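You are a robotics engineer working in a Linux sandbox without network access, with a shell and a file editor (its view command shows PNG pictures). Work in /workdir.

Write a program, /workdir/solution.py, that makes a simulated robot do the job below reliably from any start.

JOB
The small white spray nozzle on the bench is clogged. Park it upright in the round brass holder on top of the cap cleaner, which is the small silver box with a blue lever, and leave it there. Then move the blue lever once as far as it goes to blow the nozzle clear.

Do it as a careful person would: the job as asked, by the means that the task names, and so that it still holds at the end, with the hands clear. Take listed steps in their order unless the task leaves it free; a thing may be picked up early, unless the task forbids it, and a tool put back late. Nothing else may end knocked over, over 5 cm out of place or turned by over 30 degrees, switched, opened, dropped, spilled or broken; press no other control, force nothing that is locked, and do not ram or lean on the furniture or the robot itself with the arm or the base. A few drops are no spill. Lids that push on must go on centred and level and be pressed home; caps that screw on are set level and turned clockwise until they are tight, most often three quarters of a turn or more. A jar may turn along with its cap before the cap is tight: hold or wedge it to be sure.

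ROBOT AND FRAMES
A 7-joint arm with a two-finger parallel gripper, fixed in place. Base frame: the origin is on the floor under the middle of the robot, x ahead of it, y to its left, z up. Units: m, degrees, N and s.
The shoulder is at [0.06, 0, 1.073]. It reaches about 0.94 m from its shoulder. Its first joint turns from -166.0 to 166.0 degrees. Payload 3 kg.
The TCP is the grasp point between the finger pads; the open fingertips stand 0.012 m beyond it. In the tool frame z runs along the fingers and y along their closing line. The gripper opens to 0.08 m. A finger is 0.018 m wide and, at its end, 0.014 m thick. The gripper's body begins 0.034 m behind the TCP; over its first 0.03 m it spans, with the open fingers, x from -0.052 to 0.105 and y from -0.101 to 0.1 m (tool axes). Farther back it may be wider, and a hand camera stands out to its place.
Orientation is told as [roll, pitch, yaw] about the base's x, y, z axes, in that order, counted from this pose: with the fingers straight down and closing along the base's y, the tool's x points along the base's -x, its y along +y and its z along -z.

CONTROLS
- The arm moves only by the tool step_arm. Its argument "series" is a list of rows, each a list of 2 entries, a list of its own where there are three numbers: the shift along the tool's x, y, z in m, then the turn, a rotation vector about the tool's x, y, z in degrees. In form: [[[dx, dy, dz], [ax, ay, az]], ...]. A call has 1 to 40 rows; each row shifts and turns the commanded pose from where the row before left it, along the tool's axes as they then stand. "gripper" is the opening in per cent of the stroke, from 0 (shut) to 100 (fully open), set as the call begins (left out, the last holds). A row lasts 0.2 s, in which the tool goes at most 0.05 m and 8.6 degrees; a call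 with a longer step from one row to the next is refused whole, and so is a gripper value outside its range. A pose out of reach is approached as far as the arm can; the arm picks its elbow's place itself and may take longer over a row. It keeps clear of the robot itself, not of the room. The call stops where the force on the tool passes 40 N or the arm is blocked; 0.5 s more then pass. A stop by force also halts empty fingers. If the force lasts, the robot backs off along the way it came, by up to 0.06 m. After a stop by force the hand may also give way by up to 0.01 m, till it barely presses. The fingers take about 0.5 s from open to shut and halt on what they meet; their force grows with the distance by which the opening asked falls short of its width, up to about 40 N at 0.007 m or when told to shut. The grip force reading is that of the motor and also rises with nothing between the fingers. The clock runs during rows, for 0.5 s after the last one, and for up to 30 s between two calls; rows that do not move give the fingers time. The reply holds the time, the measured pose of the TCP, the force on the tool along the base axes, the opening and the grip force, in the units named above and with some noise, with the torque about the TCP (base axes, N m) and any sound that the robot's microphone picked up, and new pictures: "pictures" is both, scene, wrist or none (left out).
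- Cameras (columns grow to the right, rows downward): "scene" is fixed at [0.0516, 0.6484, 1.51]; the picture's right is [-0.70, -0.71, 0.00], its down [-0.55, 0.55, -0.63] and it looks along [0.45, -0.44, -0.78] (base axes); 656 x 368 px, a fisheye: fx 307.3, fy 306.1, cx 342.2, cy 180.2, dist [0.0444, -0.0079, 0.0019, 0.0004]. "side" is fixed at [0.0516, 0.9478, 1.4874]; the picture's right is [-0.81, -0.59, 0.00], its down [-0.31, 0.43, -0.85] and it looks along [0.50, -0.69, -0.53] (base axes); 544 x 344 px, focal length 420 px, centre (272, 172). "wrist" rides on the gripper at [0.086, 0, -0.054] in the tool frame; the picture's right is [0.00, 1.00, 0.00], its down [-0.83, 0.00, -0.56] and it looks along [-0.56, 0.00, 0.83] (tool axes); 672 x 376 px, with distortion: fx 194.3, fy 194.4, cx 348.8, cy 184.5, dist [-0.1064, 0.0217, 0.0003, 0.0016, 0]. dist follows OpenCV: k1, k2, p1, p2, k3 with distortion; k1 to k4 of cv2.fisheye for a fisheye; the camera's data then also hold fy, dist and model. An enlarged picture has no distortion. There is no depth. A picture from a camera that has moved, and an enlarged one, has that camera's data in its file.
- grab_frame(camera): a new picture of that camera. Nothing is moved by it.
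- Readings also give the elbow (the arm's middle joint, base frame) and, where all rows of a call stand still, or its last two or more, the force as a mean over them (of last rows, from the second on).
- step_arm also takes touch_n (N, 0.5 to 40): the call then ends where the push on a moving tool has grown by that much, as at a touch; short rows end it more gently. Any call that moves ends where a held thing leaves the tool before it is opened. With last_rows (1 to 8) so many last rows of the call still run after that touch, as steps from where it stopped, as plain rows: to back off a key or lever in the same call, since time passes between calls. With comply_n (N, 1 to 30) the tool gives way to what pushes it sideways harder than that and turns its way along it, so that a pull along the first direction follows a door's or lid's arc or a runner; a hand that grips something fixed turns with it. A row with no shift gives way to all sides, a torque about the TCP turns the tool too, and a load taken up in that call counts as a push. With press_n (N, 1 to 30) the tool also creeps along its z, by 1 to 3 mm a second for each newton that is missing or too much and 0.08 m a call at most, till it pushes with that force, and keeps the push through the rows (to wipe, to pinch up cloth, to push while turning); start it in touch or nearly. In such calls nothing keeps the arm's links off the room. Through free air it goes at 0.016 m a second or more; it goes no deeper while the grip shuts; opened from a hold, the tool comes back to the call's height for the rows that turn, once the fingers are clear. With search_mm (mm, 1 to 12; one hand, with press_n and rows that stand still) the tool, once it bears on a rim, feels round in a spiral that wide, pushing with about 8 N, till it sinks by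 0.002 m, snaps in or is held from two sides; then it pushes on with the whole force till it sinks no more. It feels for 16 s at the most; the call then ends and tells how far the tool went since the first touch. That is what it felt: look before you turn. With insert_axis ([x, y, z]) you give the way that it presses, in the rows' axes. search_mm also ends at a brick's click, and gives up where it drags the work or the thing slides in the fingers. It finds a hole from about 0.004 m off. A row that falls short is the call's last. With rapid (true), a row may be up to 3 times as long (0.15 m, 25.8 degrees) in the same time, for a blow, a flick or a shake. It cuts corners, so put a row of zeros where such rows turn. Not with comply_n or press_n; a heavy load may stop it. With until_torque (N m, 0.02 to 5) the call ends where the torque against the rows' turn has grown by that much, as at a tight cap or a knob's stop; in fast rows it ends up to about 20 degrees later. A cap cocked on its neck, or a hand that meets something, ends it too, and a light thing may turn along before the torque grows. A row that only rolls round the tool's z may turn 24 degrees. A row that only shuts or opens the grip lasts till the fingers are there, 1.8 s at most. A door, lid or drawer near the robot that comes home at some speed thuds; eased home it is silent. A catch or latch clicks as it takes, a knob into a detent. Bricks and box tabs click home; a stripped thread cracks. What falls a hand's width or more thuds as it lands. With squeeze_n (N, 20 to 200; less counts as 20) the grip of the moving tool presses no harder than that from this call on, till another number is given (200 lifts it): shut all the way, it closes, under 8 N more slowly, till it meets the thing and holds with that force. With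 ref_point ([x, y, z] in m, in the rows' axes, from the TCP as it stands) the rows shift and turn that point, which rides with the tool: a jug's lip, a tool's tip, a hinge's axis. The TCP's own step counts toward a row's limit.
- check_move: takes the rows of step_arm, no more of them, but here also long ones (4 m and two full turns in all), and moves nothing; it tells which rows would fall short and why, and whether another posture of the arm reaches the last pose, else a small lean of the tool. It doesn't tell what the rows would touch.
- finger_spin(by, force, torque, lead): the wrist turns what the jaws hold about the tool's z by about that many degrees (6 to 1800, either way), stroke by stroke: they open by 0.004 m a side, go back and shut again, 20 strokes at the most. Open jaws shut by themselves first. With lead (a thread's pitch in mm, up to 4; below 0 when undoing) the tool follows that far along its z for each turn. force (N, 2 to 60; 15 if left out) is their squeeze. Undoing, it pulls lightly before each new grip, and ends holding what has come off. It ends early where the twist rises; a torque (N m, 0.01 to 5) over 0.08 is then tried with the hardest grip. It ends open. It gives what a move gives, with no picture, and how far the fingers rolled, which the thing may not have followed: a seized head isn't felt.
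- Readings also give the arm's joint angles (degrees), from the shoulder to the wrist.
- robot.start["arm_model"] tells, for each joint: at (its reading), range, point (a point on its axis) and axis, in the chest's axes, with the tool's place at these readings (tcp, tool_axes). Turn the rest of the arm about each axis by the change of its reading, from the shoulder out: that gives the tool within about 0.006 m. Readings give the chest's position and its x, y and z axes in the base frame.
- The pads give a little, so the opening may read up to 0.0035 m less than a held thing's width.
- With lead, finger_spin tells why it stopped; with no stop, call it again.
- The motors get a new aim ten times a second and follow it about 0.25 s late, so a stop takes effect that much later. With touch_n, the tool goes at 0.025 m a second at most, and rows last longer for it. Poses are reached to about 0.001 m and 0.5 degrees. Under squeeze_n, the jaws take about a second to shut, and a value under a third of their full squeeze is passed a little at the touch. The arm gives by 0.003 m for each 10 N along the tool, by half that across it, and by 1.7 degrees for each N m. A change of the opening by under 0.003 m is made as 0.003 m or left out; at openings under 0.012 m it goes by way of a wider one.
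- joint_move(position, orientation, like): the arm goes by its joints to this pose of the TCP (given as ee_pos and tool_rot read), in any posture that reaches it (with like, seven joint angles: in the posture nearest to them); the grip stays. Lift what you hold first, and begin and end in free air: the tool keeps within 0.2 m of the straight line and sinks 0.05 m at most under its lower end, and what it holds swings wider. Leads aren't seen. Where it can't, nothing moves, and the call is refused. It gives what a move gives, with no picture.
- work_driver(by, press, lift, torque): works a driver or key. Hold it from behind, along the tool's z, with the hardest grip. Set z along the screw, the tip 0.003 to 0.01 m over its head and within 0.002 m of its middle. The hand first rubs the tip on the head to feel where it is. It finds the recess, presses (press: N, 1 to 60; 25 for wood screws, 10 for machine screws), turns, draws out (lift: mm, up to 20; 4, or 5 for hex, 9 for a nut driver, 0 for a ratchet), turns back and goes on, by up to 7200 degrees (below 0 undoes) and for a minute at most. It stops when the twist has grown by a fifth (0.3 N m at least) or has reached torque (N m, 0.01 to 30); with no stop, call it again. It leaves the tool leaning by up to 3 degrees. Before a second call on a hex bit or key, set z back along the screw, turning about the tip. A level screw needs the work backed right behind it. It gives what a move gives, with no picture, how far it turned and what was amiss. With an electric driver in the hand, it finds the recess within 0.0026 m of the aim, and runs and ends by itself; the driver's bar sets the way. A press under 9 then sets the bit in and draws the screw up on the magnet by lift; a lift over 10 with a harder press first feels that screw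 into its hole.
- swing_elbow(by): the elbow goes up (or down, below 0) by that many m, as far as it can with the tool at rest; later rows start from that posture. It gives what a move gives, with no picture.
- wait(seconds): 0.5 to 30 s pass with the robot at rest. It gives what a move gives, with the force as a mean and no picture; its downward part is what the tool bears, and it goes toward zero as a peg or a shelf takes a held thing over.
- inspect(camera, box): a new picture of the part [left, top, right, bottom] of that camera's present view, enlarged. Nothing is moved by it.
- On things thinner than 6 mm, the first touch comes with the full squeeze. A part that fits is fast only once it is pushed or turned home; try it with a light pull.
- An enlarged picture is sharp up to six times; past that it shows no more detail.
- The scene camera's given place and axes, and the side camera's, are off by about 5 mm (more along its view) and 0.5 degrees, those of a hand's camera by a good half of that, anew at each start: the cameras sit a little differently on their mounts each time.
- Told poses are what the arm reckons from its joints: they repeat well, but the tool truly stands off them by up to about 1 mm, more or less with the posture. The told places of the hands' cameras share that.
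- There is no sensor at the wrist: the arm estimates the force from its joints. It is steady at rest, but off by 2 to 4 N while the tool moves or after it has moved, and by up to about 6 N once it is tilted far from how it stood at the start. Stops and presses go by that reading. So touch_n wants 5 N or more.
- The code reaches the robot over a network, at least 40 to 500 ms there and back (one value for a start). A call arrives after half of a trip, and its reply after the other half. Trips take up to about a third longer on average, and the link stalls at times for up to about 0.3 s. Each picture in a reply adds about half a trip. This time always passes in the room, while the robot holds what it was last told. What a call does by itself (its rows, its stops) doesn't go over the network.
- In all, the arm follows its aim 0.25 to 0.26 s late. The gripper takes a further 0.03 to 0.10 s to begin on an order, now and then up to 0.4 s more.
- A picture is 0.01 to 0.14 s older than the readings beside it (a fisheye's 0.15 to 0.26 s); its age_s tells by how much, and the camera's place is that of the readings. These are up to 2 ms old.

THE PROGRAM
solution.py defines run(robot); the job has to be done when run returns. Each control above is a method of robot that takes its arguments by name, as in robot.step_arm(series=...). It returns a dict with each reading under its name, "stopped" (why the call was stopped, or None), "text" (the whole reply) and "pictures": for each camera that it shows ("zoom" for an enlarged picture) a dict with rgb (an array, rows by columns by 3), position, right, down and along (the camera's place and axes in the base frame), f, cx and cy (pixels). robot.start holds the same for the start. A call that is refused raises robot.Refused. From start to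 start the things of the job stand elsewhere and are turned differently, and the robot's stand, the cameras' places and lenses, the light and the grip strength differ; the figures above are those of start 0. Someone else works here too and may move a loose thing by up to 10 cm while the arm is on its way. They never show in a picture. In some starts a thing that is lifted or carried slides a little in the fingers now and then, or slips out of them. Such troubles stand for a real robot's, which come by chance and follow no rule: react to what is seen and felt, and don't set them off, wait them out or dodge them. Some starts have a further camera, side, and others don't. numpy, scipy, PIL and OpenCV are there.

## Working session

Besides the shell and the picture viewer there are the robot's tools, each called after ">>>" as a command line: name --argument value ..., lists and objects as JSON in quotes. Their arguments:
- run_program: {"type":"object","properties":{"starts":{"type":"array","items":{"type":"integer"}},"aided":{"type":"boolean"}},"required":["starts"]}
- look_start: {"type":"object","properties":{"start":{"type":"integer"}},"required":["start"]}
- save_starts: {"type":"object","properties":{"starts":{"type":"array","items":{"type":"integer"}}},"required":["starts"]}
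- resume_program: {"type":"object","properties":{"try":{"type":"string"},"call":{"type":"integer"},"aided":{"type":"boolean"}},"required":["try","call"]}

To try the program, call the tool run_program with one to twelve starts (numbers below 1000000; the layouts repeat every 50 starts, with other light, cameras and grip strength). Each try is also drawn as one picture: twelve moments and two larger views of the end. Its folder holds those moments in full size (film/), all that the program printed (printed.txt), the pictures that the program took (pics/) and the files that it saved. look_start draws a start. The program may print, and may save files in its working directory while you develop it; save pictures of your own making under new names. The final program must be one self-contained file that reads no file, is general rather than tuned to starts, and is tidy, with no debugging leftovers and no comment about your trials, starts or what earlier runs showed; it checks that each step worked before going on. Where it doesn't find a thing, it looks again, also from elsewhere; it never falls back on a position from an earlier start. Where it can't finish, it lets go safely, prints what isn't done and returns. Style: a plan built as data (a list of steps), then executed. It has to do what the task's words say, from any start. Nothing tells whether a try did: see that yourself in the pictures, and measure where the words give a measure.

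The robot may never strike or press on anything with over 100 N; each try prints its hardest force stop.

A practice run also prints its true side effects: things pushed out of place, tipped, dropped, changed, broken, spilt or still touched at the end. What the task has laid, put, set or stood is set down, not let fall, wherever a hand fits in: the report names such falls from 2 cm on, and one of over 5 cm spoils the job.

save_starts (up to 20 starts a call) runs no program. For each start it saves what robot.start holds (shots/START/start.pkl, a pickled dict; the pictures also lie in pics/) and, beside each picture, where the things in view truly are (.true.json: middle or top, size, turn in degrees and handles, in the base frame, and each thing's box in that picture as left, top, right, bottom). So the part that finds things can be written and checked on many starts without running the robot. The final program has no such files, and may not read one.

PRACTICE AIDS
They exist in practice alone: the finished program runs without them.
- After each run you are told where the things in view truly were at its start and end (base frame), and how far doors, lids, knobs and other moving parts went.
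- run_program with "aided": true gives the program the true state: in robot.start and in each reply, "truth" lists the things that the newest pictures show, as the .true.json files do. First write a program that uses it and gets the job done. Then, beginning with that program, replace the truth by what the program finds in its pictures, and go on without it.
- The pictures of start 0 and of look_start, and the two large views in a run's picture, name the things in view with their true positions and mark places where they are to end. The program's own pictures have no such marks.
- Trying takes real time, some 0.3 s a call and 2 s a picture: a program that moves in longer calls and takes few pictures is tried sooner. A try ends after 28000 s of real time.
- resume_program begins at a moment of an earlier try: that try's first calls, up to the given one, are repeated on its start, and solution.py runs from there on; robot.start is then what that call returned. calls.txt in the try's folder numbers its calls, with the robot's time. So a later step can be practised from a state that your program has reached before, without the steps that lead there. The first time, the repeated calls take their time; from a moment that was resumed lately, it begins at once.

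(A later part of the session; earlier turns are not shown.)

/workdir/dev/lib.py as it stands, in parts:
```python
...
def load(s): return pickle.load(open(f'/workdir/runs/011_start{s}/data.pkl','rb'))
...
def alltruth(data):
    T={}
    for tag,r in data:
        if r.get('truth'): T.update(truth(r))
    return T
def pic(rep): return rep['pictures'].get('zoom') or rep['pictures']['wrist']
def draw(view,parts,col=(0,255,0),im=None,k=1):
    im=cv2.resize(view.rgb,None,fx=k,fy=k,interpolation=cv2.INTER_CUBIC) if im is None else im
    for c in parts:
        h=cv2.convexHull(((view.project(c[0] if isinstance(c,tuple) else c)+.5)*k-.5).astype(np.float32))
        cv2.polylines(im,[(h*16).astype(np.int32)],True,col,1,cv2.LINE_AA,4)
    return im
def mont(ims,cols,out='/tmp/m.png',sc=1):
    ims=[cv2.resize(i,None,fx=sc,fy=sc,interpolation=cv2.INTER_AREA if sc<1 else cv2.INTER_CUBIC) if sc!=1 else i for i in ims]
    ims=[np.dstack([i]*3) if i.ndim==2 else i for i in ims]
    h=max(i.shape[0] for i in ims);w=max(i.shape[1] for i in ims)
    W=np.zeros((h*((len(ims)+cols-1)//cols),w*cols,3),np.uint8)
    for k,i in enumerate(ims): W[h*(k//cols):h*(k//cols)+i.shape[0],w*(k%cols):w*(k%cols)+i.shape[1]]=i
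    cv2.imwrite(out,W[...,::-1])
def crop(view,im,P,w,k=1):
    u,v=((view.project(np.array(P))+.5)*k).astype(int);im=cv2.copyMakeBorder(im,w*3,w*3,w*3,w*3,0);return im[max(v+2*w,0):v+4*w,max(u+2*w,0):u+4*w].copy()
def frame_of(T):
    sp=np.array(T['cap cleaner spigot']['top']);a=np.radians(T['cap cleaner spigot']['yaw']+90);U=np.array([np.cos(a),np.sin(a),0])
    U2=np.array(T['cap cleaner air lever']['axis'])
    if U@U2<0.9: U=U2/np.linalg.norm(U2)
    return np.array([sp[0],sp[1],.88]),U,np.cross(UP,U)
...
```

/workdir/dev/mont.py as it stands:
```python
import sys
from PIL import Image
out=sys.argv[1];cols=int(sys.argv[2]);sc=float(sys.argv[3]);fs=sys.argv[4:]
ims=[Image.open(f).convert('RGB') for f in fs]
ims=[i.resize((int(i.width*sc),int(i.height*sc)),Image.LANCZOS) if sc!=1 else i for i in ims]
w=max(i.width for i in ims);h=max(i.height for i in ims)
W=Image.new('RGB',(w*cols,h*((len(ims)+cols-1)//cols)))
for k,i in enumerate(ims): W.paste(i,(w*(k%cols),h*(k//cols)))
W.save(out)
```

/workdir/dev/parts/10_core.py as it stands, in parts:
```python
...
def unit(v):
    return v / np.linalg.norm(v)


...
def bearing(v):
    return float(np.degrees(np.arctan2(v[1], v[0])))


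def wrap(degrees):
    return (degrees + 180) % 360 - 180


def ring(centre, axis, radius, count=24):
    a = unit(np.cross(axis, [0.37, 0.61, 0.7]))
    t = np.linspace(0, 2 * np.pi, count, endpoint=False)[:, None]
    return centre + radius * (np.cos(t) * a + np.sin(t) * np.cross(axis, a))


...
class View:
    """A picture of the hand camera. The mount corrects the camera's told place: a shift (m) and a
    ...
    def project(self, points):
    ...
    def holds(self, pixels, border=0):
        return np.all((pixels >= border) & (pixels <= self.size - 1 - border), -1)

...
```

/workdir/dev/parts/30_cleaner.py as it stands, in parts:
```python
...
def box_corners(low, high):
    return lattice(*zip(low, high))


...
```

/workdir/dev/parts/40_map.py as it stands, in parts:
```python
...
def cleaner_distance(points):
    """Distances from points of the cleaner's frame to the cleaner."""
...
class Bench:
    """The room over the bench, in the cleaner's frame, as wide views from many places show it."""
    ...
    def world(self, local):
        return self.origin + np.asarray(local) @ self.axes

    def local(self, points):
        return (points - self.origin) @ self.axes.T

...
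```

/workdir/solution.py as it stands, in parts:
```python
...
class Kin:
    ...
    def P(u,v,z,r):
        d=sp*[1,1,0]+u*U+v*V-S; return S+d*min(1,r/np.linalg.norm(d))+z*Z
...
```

View /tmp/m.png

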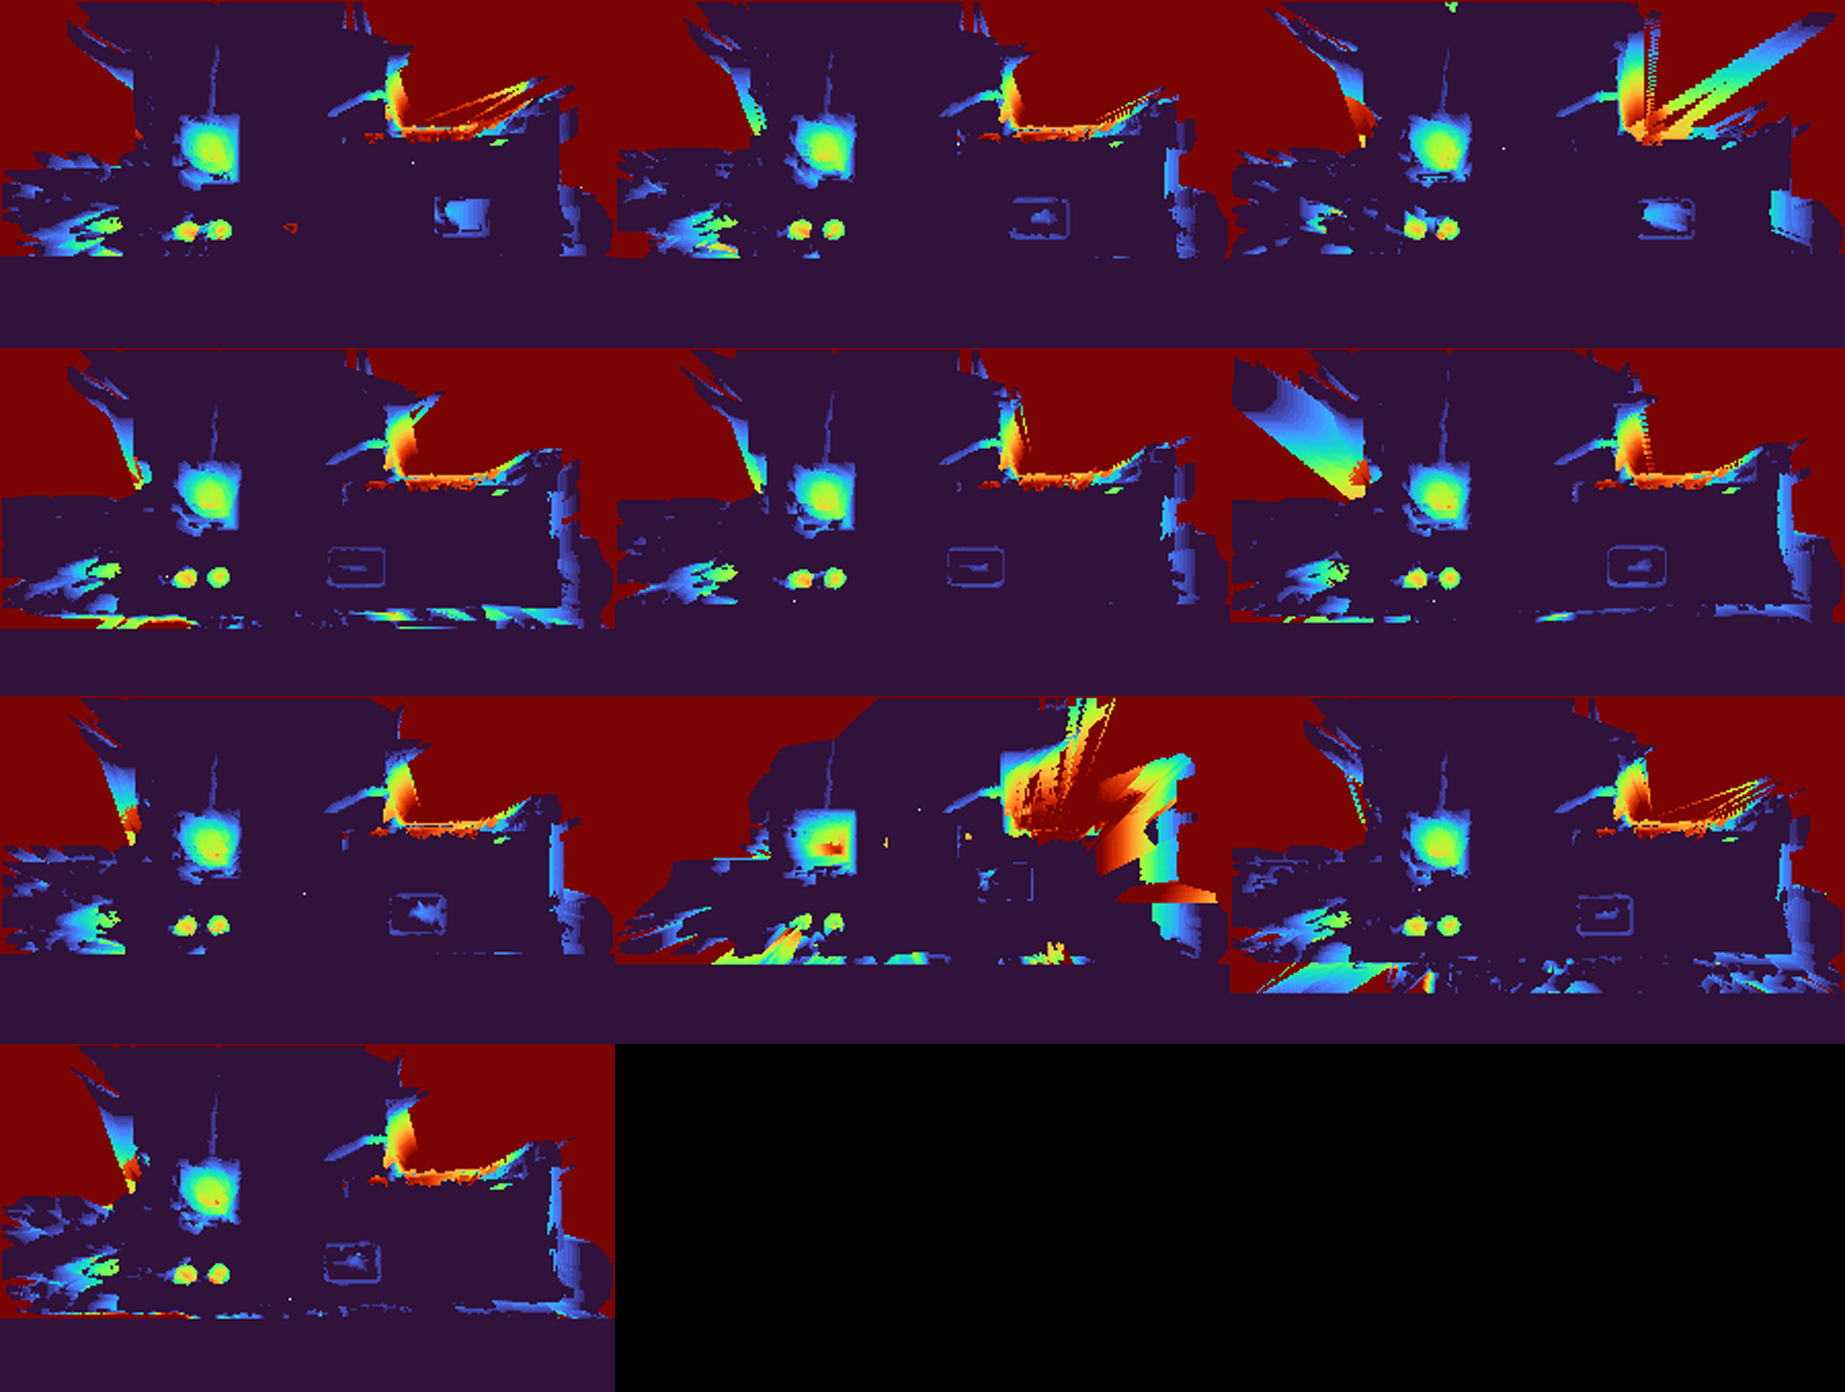

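```bash
cd /workdir/dev; cat > t_t.py <<'EOF'
from lib import *
D=load(7);T=alltruth(D);O,U,V=frame_of(T);A=np.array([U,V,UP])
for n,t in T.items():
    p=t.get('centre') or t.get('top');print(n,(A@(np.array(p)-O)).round(3).tolist(),t.get('size'),t.get('foot_top_z'),round(wrap(t.get('yaw',0)-bearing(U))))
L=[]
for s in range(40):
    T={}
    for c in('side','scene','wrist'):
        j=json.load(open(f'../shots/{s}/pics/000_{c}.true.json'));T.update({t['name']:t for t in (j if isinstance(j,list) else j['things'])})
    O,U,V=frame_of(T);A=np.array([U,V,UP])
    if 'clogged nozzle' in T: L.append((s,*((A@(np.array(T['clogged nozzle']['centre'])-O))[:2]*1e3).round().astype(int).tolist()))
print(L)
EOF
python t_t.py; cd ..; python dev/mont.py /tmp/m.png 2 1.3 $(ls runs/011_start7/pics/*wrist.png | sed -n '8p;9p;15p;17p')
```

```text
clogged nozzle [-0.346, -0.156, 0.007] [0.015, 0.014, 0.015] [0.88, 0.895] 17
cap cleaner spigot [0.0, 0.0, 0.064] [0.021, 0.021] None -90
cap cleaner air lever [0.055, 0.007, 0.097] None None 45
compressor switch [0.45, 0.086, 0.179] None None 45
compressor drain valve [0.47, 0.044, 0.069] None None 45
clogged caps dish [0.113, -0.14, 0.008] [0.13, 0.09, 0.016] [0.88, 0.896] 0
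ink bottle cap [-0.221, -0.16, 0.141] [0.028, 0.028, 0.041] [1.001, 1.042] 0
ink bottle [-0.221, -0.16, 0.067] [0.05, 0.05, 0.134] [0.88, 1.014] 0
ink mixer cup [-0.24, 0.04, 0.095] None None 45
ink mixer switch [-0.271, -0.049, 0.026] None None 45
stirring stick [-0.501, -0.115, 0.108] [0.018, 0.006, 0.21] [0.884, 1.092] 0
black tint pump [-0.455, 0.115, 0.344] None None 45
blue tint pump [-0.566, 0.115, 0.344] None None 45
ink mixer cord [-0.222, 0.27, 0.015] None None 45
yellow tint pump [-0.675, 0.115, 0.344] None None 45
white paint cup [-0.701, -0.12, 0.05] [0.09, 0.088, 0.1] [0.88, 0.98] -90
[(0, 254, -6), (1, 85, 42), (2, -77, -142), (3, 120, -124), (4, -152, -32), (5, -88, 34), (6, 102, -141), (7, -346, -156), (8, 147, -71), (9, -320, -214), (10, -134, -153), (11, 143, -92), (12, -42, -167), (13, -69, -159), (14, -374, -195), (15, 128, -115), (16, -259, -216), (17, 109, -191), (18, -216, -82), (19, 199, -106), (20, -6, -103), (21, -13, -82), (22, 256, -122), (23, 28, -95), (24, 310, -209), (25, -25, -205), (26, -174, -134), (27, 204, -67), (28, -9, 118), (29, -292, -73), (30, 69, -124), (31, -8, -204), (32, 105, -69), (33, -158, -209), (34, -118, -213), (35, -137, -207), (36, -124, -90), (37, -93, -30), (38, 163, -54), (39, -49, -225)]
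```

View /tmp/m.png

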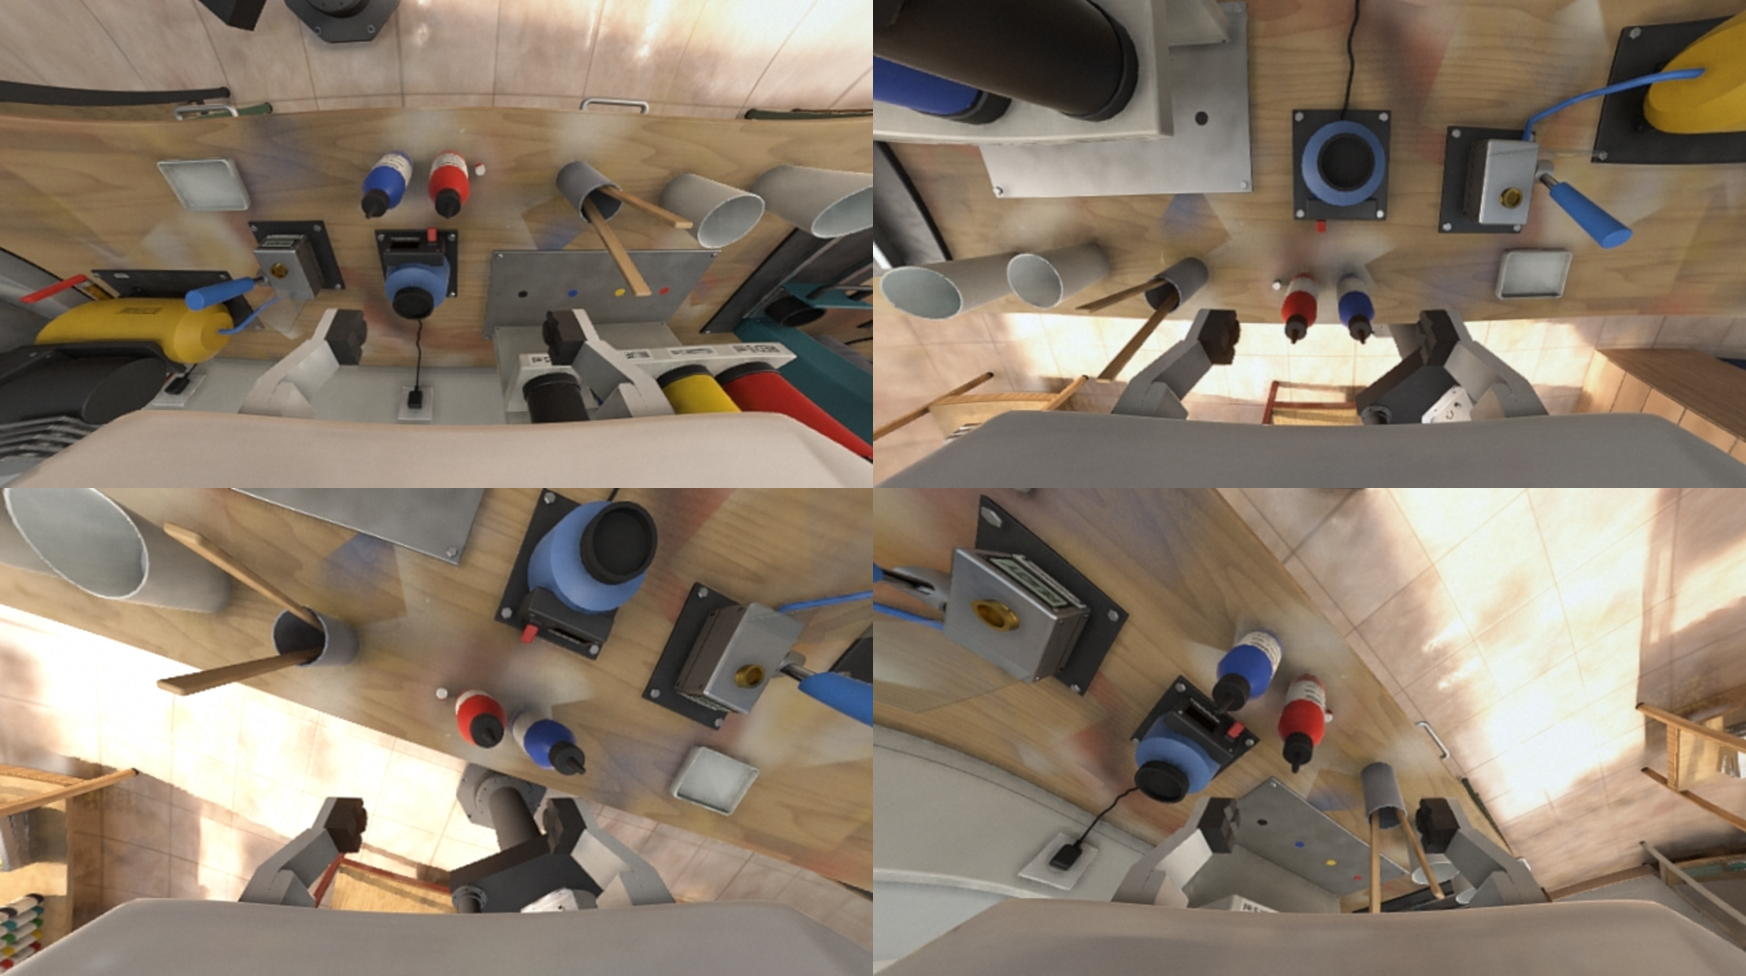

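```bash
cd /workdir/dev; cat > ref.py <<'EOF'
from lib import *
# reference geometry for offline checks only
CYL=[(u,-.16,r,z0,z1) for u in(-.22,-.30) for r,z0,z1 in((.025,0,.112),(.019,.112,.121),(.014,.121,.141),(.005,.141,.162))]
CYL+=[(-.24,.04,.055,0,.06),(-.24,.04,.045,.06,.078),(-.24,.04,.031,.078,.11),(-.5,-.14,.027,0,.09),(-.6,-.12,.035,0,.08)]
BOX=[((-.312,-.045,0),(-.168,.108,.006)),((-.288,-.04,0),(-.192,0,.045)),((-.278,-.062,.02),(-.264,-.04,.033)),((-.72,.0,0),(-.38,.3,.006)),((-.72,.07,0),(-.40,.3,.37)),((.19,.062,0),(.53,.26,.008)),((.28,.095,0),(.5,.22,.22))]
ROD=[((.24,.15,.07),(.47,.15,.07),.062),((.03,.074,.03),(.05,.115,.02),.005),((.05,.115,.02),(.12,.15,.03),.005),((.12,.15,.03),(.18,.15,.07),.005),((-.5,-.14,0),(-.5,-.09,.21),.008),((-.5,-.14,0),(-.53,-.18,.21),.008)]
def ref_dist(P):
    d=[cleaner_distance(P)]
    for u,v,r,a,b in CYL:
        q=np.hypot(P[...,0]-u,P[...,1]-v)-r;h=np.maximum(P[...,2]-b,a-P[...,2]-(a==0));d.append(np.minimum(np.maximum(q,h),0)+np.hypot(np.maximum(q,0),np.maximum(h,0)))
    for lo,hi in BOX: d.append(np.linalg.norm(P-np.clip(P,lo,hi),axis=-1))
    for a,b,r in ROD:
        a,b=np.array(a),np.array(b);t=np.clip((P-a)@(b-a)/((b-a)@(b-a)),0,1);d.append(np.linalg.norm(P-a-t[...,None]*(b-a),axis=-1)-r)
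    return np.min(d,0)
class Ref(Bench):
    def distance(s,p): return ref_dist(s.local(p))
def ref_parts():
    o=[np.vstack([ring(np.array([u,v,z]),UP,r) for z in(a,b)]) for u,v,r,a,b in CYL]+[box_corners(*b) for b in BOX+[GUARD,HOUSING]]
    for a,b,r in ROD+[(PIVOT-(.02,0,0),PIVOT+(.012,0,0),.015)]: a,b=np.array(a),np.array(b);o.append(np.vstack([ring(c,unit(b-a),r) for c in(a,b)]))
    return o
if __name__=='__main__':
    CAL=pickle.load(open('cal.pkl','rb'));ims=[]
    for s,ks in((29,(6,14,16)),(1,(5,10,16))):
        D=load(s);mo,pose=CAL[s];B=Bench(pose);W=[View(pic(r),mo) for t,r in D if 'wrist' in r['pictures']]
        for k in ks:
            v=W[k];im=draw(v,[B.world(c) for c in ref_parts() if v.holds(v.project(B.world(c)),-60).all()],k=2.4);ims.append(crop(v,im,B.world([-.25,-.03,.03] if s==29 else [.12,.07,.03]),310,2.4))
    mont(ims,3)
EOF
python ref.py
```

```text
(no output)
```

View /tmp/m.png

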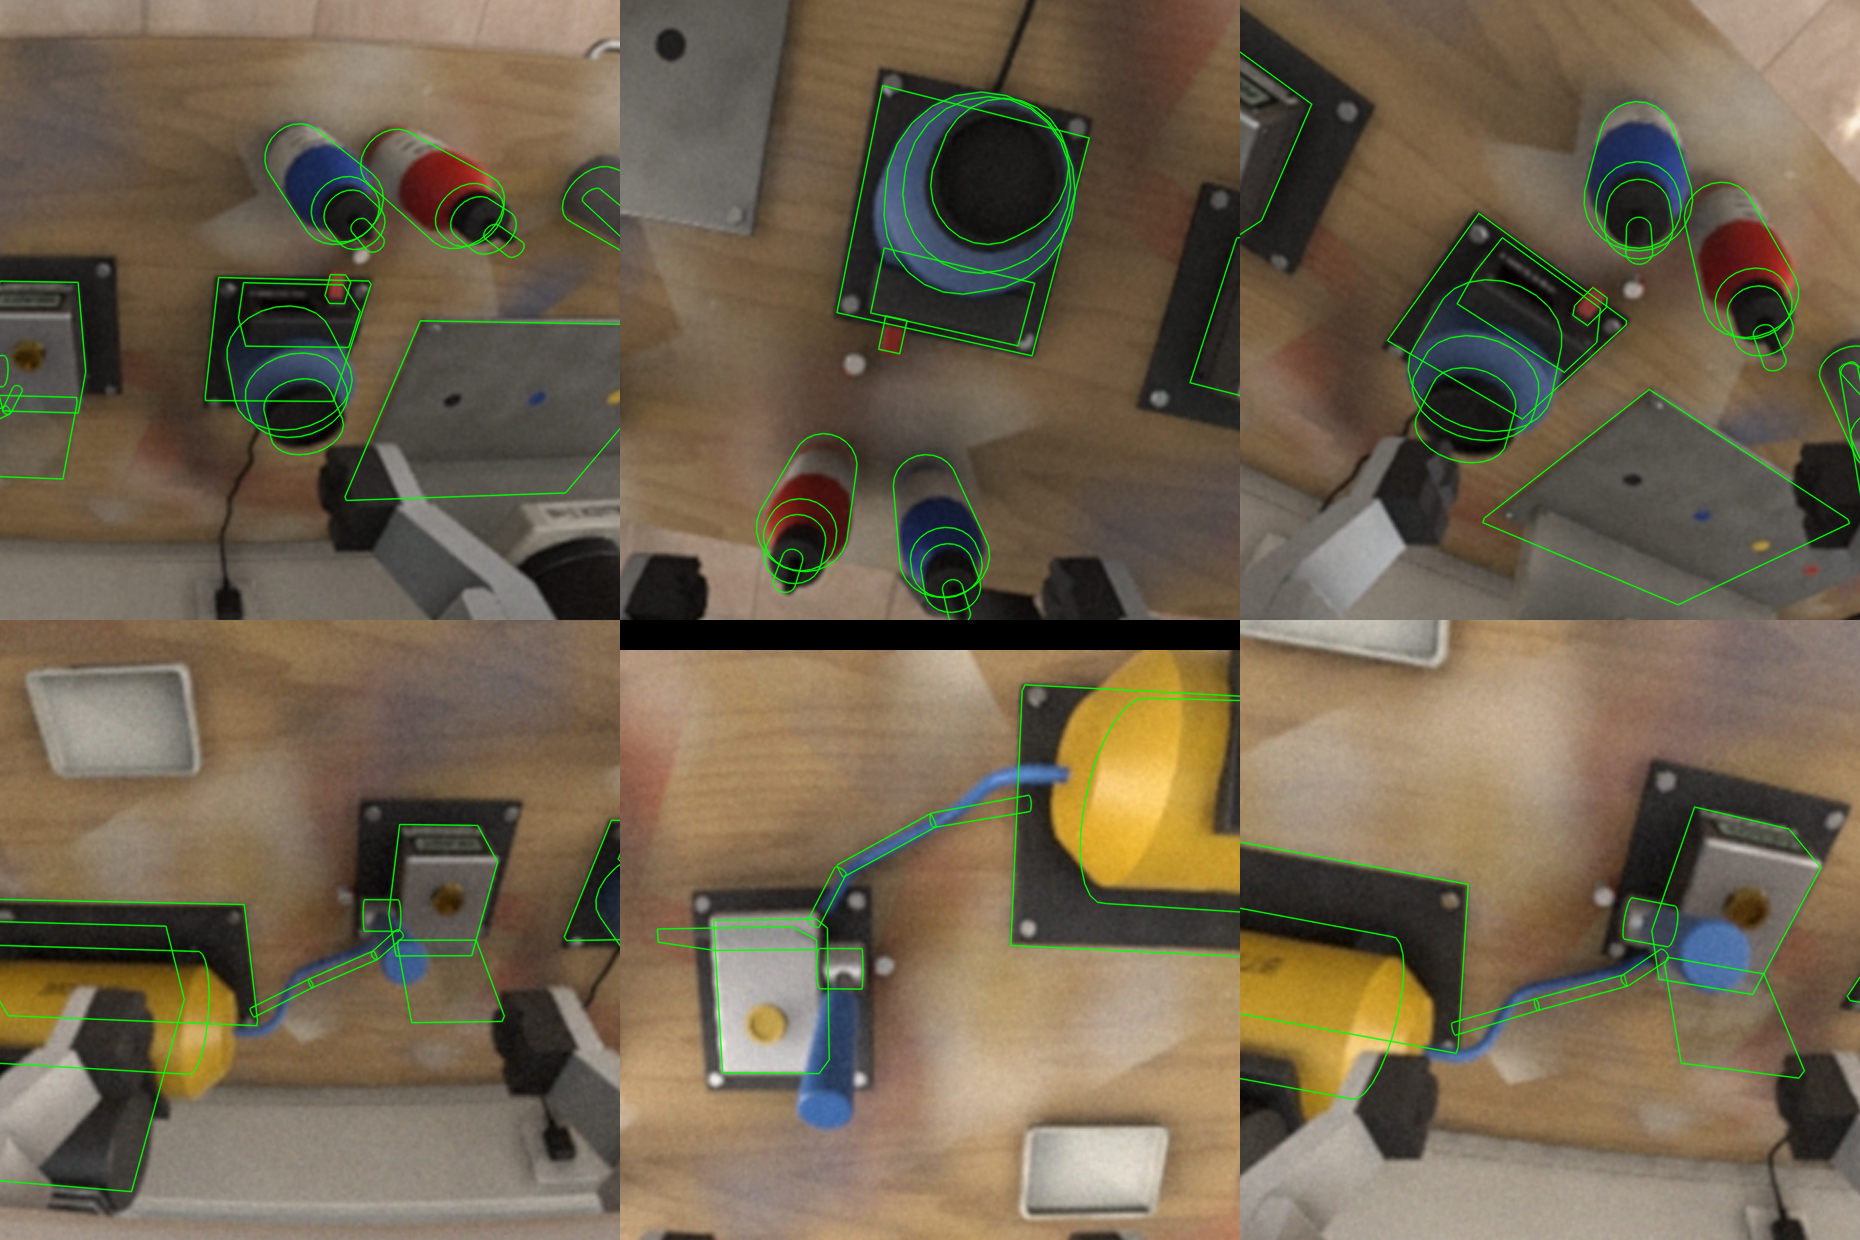

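```bash
cd /workdir; ls; ls dev dev/parts; wc -l dev/parts/*.py; cat dev/parts/10_core.py dev/parts/20_calib.py
```

```text
dev
pics
runs
shots
solution.py
start0
tab.py
dev:
base.py
cal.pkl
kin.py
lib.py
m1.py
meas.py
mont.py
parts
ref.py
runs
t_c.py
t_cal.py
t_cal2.py
t_dim.py
t_f.py
t_f2.py
t_m.py
t_n.py
t_o.py
t_t.py
tab2.py

dev/parts:
10_core.py
20_calib.py
30_cleaner.py
40_map.py
50_nozzle.py
60_arm.py
  180 dev/parts/10_core.py
   41 dev/parts/20_calib.py
  107 dev/parts/30_cleaner.py
  181 dev/parts/40_map.py
  134 dev/parts/50_nozzle.py
  113 dev/parts/60_arm.py
  756 total
import numpy as np
import cv2
from scipy import ndimage, optimize
from scipy.spatial.transform import Rotation

UP = np.array([0.0, 0.0, 1.0])
STROKE = 0.08


class Trouble(Exception):
    """A step did not work; the plan may try again."""


# ---------------------------------------------------------------- geometry

def unit(v):
    return v / np.linalg.norm(v)


def heading(degrees):
    a = np.radians(degrees)
    return np.stack([np.cos(a), np.sin(a), 0 * a], -1)


def bearing(v):
    return float(np.degrees(np.arctan2(v[1], v[0])))


def wrap(degrees):
    return (degrees + 180) % 360 - 180


def ring(centre, axis, radius, count=24):
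    a = unit(np.cross(axis, [0.37, 0.61, 0.7]))
    t = np.linspace(0, 2 * np.pi, count, endpoint=False)[:, None]
    return centre + radius * (np.cos(t) * a + np.sin(t) * np.cross(axis, a))


def lattice(*axes):
    return np.stack(np.meshgrid(*axes, indexing="ij"), -1).reshape(-1, len(axes)).astype(float)


# ---------------------------------------------------------------- pictures

CAMERA_EYE = np.array([0.086, 0.0, -0.054])
CAMERA_AXES = np.array([[0.0, 1.0, 0.0], [-0.827, 0.0, -0.562], [-0.562, 0.0, 0.827]])


class View:
    """A picture of the hand camera. The mount corrects the camera's told place: a shift (m) and a
    turn about the TCP (degrees), both in the camera's axes."""

    def __init__(self, picture, mount=np.zeros(6)):
        self.picture = picture
        self.rgb = np.asarray(picture["rgb"], np.uint8)
        told = np.array([picture["right"], picture["down"], picture["along"]], float)
        self.tool = told.T @ CAMERA_AXES
        self.tcp = np.array(picture["position"], float) - self.tool @ CAMERA_EYE
        self.axes = Rotation.from_rotvec(mount[3:], degrees=True).as_matrix().T @ told
        self.eye = self.tcp + (CAMERA_AXES @ CAMERA_EYE + mount[:3]) @ self.axes
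        self.focal = np.array([picture["f"], picture.get("fy", picture["f"])], float)
        self.centre = np.array([picture["cx"], picture["cy"]], float) - 0.5
        self.dist = picture.get("dist")
        self.size = np.array(self.rgb.shape[1::-1])

    def slopes(self, points):
        local = (points - self.eye) @ self.axes.T
        return local[..., :2] / np.maximum(local[..., 2:], 1e-6)

    def project(self, points):
        xy = np.clip(self.slopes(points), -50, 50)
        if self.dist is not None:
            k1, k2, p1, p2 = self.dist[:4]
            x, y = xy[..., 0], xy[..., 1]
            r = x * x + y * y
            gain = 1 + k1 * r + k2 * r * r
            xy = np.stack([x * gain + 2 * p1 * x * y + p2 * (r + 2 * x * x),
                           y * gain + 2 * p2 * x * y + p1 * (r + 2 * y * y)], -1)
        return xy * self.focal + self.centre

    def rays(self, pixels):
        xy = (np.asarray(pixels, float).reshape(-1, 1, 2) - self.centre) / self.focal
        if self.dist is not None:
            xy = cv2.undistortPoints(xy, np.eye(3), np.array(self.dist, float))
        return np.c_[xy[:, 0], np.ones(len(xy))] @ self.axes

    def on_level(self, pixels, z):
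        rays = self.rays(pixels)
        return self.eye + rays * ((z - self.eye[2]) / np.minimum(rays[:, 2:], -1e-3))

    def scale(self, point):
        """Pixels per metre at that point."""
        return self.focal[0] / max((point - self.eye) @ self.axes[2], 1e-3)

    def holds(self, pixels, border=0):
        return np.all((pixels >= border) & (pixels <= self.size - 1 - border), -1)

    def logs(self, blur):
        return np.log(cv2.GaussianBlur(self.rgb.astype(np.float32), (0, 0), blur) + 12)

    def without_hand(self, image):
        """The image with its border and the robot's own hand, open or shut, masked out."""
        grid = lattice(range(self.size[1]), range(self.size[0]))[:, ::-1]
        side, low = np.abs((grid[:, 0] - self.centre[0]) / self.focal[0]), (grid[:, 1] - self.centre[1]) / self.focal[1]
        hidden = ~self.holds(grid, 2) | (low > 0.66) | ((low > 0.24) & (side > 0.3) & (side < 0.42 + 0.8 * low))
        return np.where(hidden.reshape(*image.shape[:2], 1), np.nan, image).astype(np.float32)


def sample(image, pixels):
    flat = np.clip(pixels, -1e4, 1e4).astype(np.float32).reshape(-1, 2)
    rows = np.resize(flat, (len(flat) // 1024 + 1, 1024, 2))
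    out = cv2.remap(image, rows, None, cv2.INTER_LINEAR, borderMode=cv2.BORDER_REPLICATE)
    return out.reshape(-1, *image.shape[2:])[:len(flat)].reshape(pixels.shape[:-1] + image.shape[2:])


def outline(pixels, count):
    """Evenly spread points and outward normals on the convex outline of these pixels."""
    hull = cv2.convexHull(pixels.astype(np.float32))[:, 0].astype(float)
    sides = np.roll(hull, -1, 0) - hull
    lengths = np.linalg.norm(sides, axis=1) + 1e-9
    ends = np.cumsum(lengths)
    at = (np.arange(count) + 0.5) / count * ends[-1]
    i = np.searchsorted(ends, at)
    along = sides[i] / lengths[i, None]
    return hull[i] + along * (at - ends[i] + lengths[i])[:, None], np.c_[along[:, 1], -along[:, 0]]


def edge_strength(logs, points, normals, offsets, colour):
    """The step in colour across an outline, at offsets (pixels) along its normals."""
    at = points[:, None] + normals[:, None] * np.asarray(offsets, float)[None, :, None]
    step = sample(logs, at - 1.5 * normals[:, None]) - sample(logs, at + 1.5 * normals[:, None])
    return np.linalg.norm(step, axis=-1) / 3 ** 0.5 if colour is None else np.maximum(step @ colour, 0)


def fit_outlines(views, model, guess, leeway, reaches, faint=0.08):
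    """Fit a model to the edges in the views.

    model(values, view) lists convex parts as (corners, colour, number of probes); colour weighs the
    channels that are stronger inside the part, None takes any edge. Each reach (m) is one round of
    searching. Returns the values and, for each view and part, the share of the outline that was found.
    """
    guess, leeway = np.array(guess, float), np.array(leeway, float)
    logs = [view.logs(1.0) for view in views]
    values = guess

    def probe(reach):
        found = []
        for view, image in zip(views, logs):
            found.append([])
            for corners, colour, count in model(values, view):
                scale = view.scale(corners.mean(0))
                points, normals = outline(view.project(corners), count)
                span = max(reach * scale, 1.5)
                offsets = np.linspace(-span, span, 2 * int(2 * span) + 1)
                strength = edge_strength(image, points, normals, offsets, colour)
                peaks = (strength[:, 1:-1] >= strength[:, :-2]) & (strength[:, 1:-1] >= strength[:, 2:])
                strength, offsets = strength[:, 1:-1] * peaks, offsets[1:-1]
                best = np.argmax(strength / (strength + faint) * (1 - 0.5 * (offsets / span) ** 2), 1)
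                seen = view.holds(points, 3)
                weight = np.clip(strength[np.arange(count), best] / faint - 0.5, 0, 1) * seen
                found[-1].append((normals, np.sum(points * normals, 1) + offsets[best], weight, scale, seen))
        return found

    for reach in reaches:
        found = probe(reach)

        def misfit(step):
            trial = guess + step * leeway
            out = [step]
            for view, parts in zip(views, found):
                for (corners, _, _), (normals, edge, weight, scale, _) in zip(model(trial, view), parts):
                    gap = ((view.project(corners) @ normals.T).max(0) - edge) / scale / (0.3 * reach)
                    out.append(2 * weight * np.sign(gap) * np.sqrt(np.log1p(gap ** 2)))
            return np.concatenate(out)

        step = optimize.least_squares(misfit, (values - guess) / leeway, diff_step=None, max_nfev=12).x
        values = guess + step * leeway
    shares = [[weight.sum() / max(seen.sum(), len(seen) / 3) for _, _, weight, _, seen in parts]
              for parts in probe(reaches[-1] * 0.6)]
    return values, shares


def search_grid(score, centre, spans, counts, rounds):
    """The best values on a grid around centre; the grid shrinks around the best in each round."""
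    centre, spans = np.array(centre, float), np.array(spans, float)
    for _ in range(rounds):
        trials = centre + spans * lattice(*[np.linspace(-1, 1, n) for n in counts])
        scores = score(trials)
        centre, spans = trials[np.argmax(scores)], spans * 2.5 / (np.array(counts) - 1)
    return centre, float(scores.max())


# ---------------------------------------------------------------- the hand camera's true place

PAD_TIP, PAD_BACK, PAD_THICK = 0.0094, -0.0054, 0.0084


def camera_shift(pictures, gap):
    """Where the camera really sits, from the black pads on the open white fingers, and the match."""
    seam, t = gap / 2 + PAD_THICK, np.linspace(0.1, 0.9, 8)[:, None]
    lines = [((0.009, seam, PAD_BACK), (0.009, seam, PAD_TIP), (0, 1, 0)),
             ((0.009, seam - 0.0012, PAD_BACK), (-0.005, seam - 0.0012, PAD_BACK), (0, 0.7, -0.7)),
             ((0.009, seam - 0.007, PAD_TIP), (0.009, seam, PAD_TIP), (0, 0, 1))]
    points = np.vstack([(a + t * np.subtract(b, a)) * (1, side, 1) for side in (-1, 1) for a, b, _ in lines])
    light = np.vstack([np.tile(n, (len(t), 1)) * (1, side, 1) for side in (-1, 1) for _, _, n in lines])
    views = [View(picture) for picture in pictures]
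    for view in views:
        view.eye, view.axes = CAMERA_EYE, CAMERA_AXES

    def matcher(width):
        images = [view.logs(0.6 * width * view.scale(points[0])).mean(-1) for view in views]

        def score(shifts):
            at = points - (shifts @ CAMERA_AXES)[:, None]
            return np.mean([np.tanh(1.5 * (sample(image, view.project(at + width * light))
                                           - sample(image, view.project(at - width * light)))).mean(1)
                            for view, image in zip(views, images)], 0)
        return score

    shift, _ = search_grid(matcher(0.001), np.zeros(3), (0.009, 0.009, 0.013), (19, 19, 15), 1)
    return search_grid(matcher(0.0003), shift, (0.0015, 0.0015, 0.003), (11, 11, 11), 2)
```

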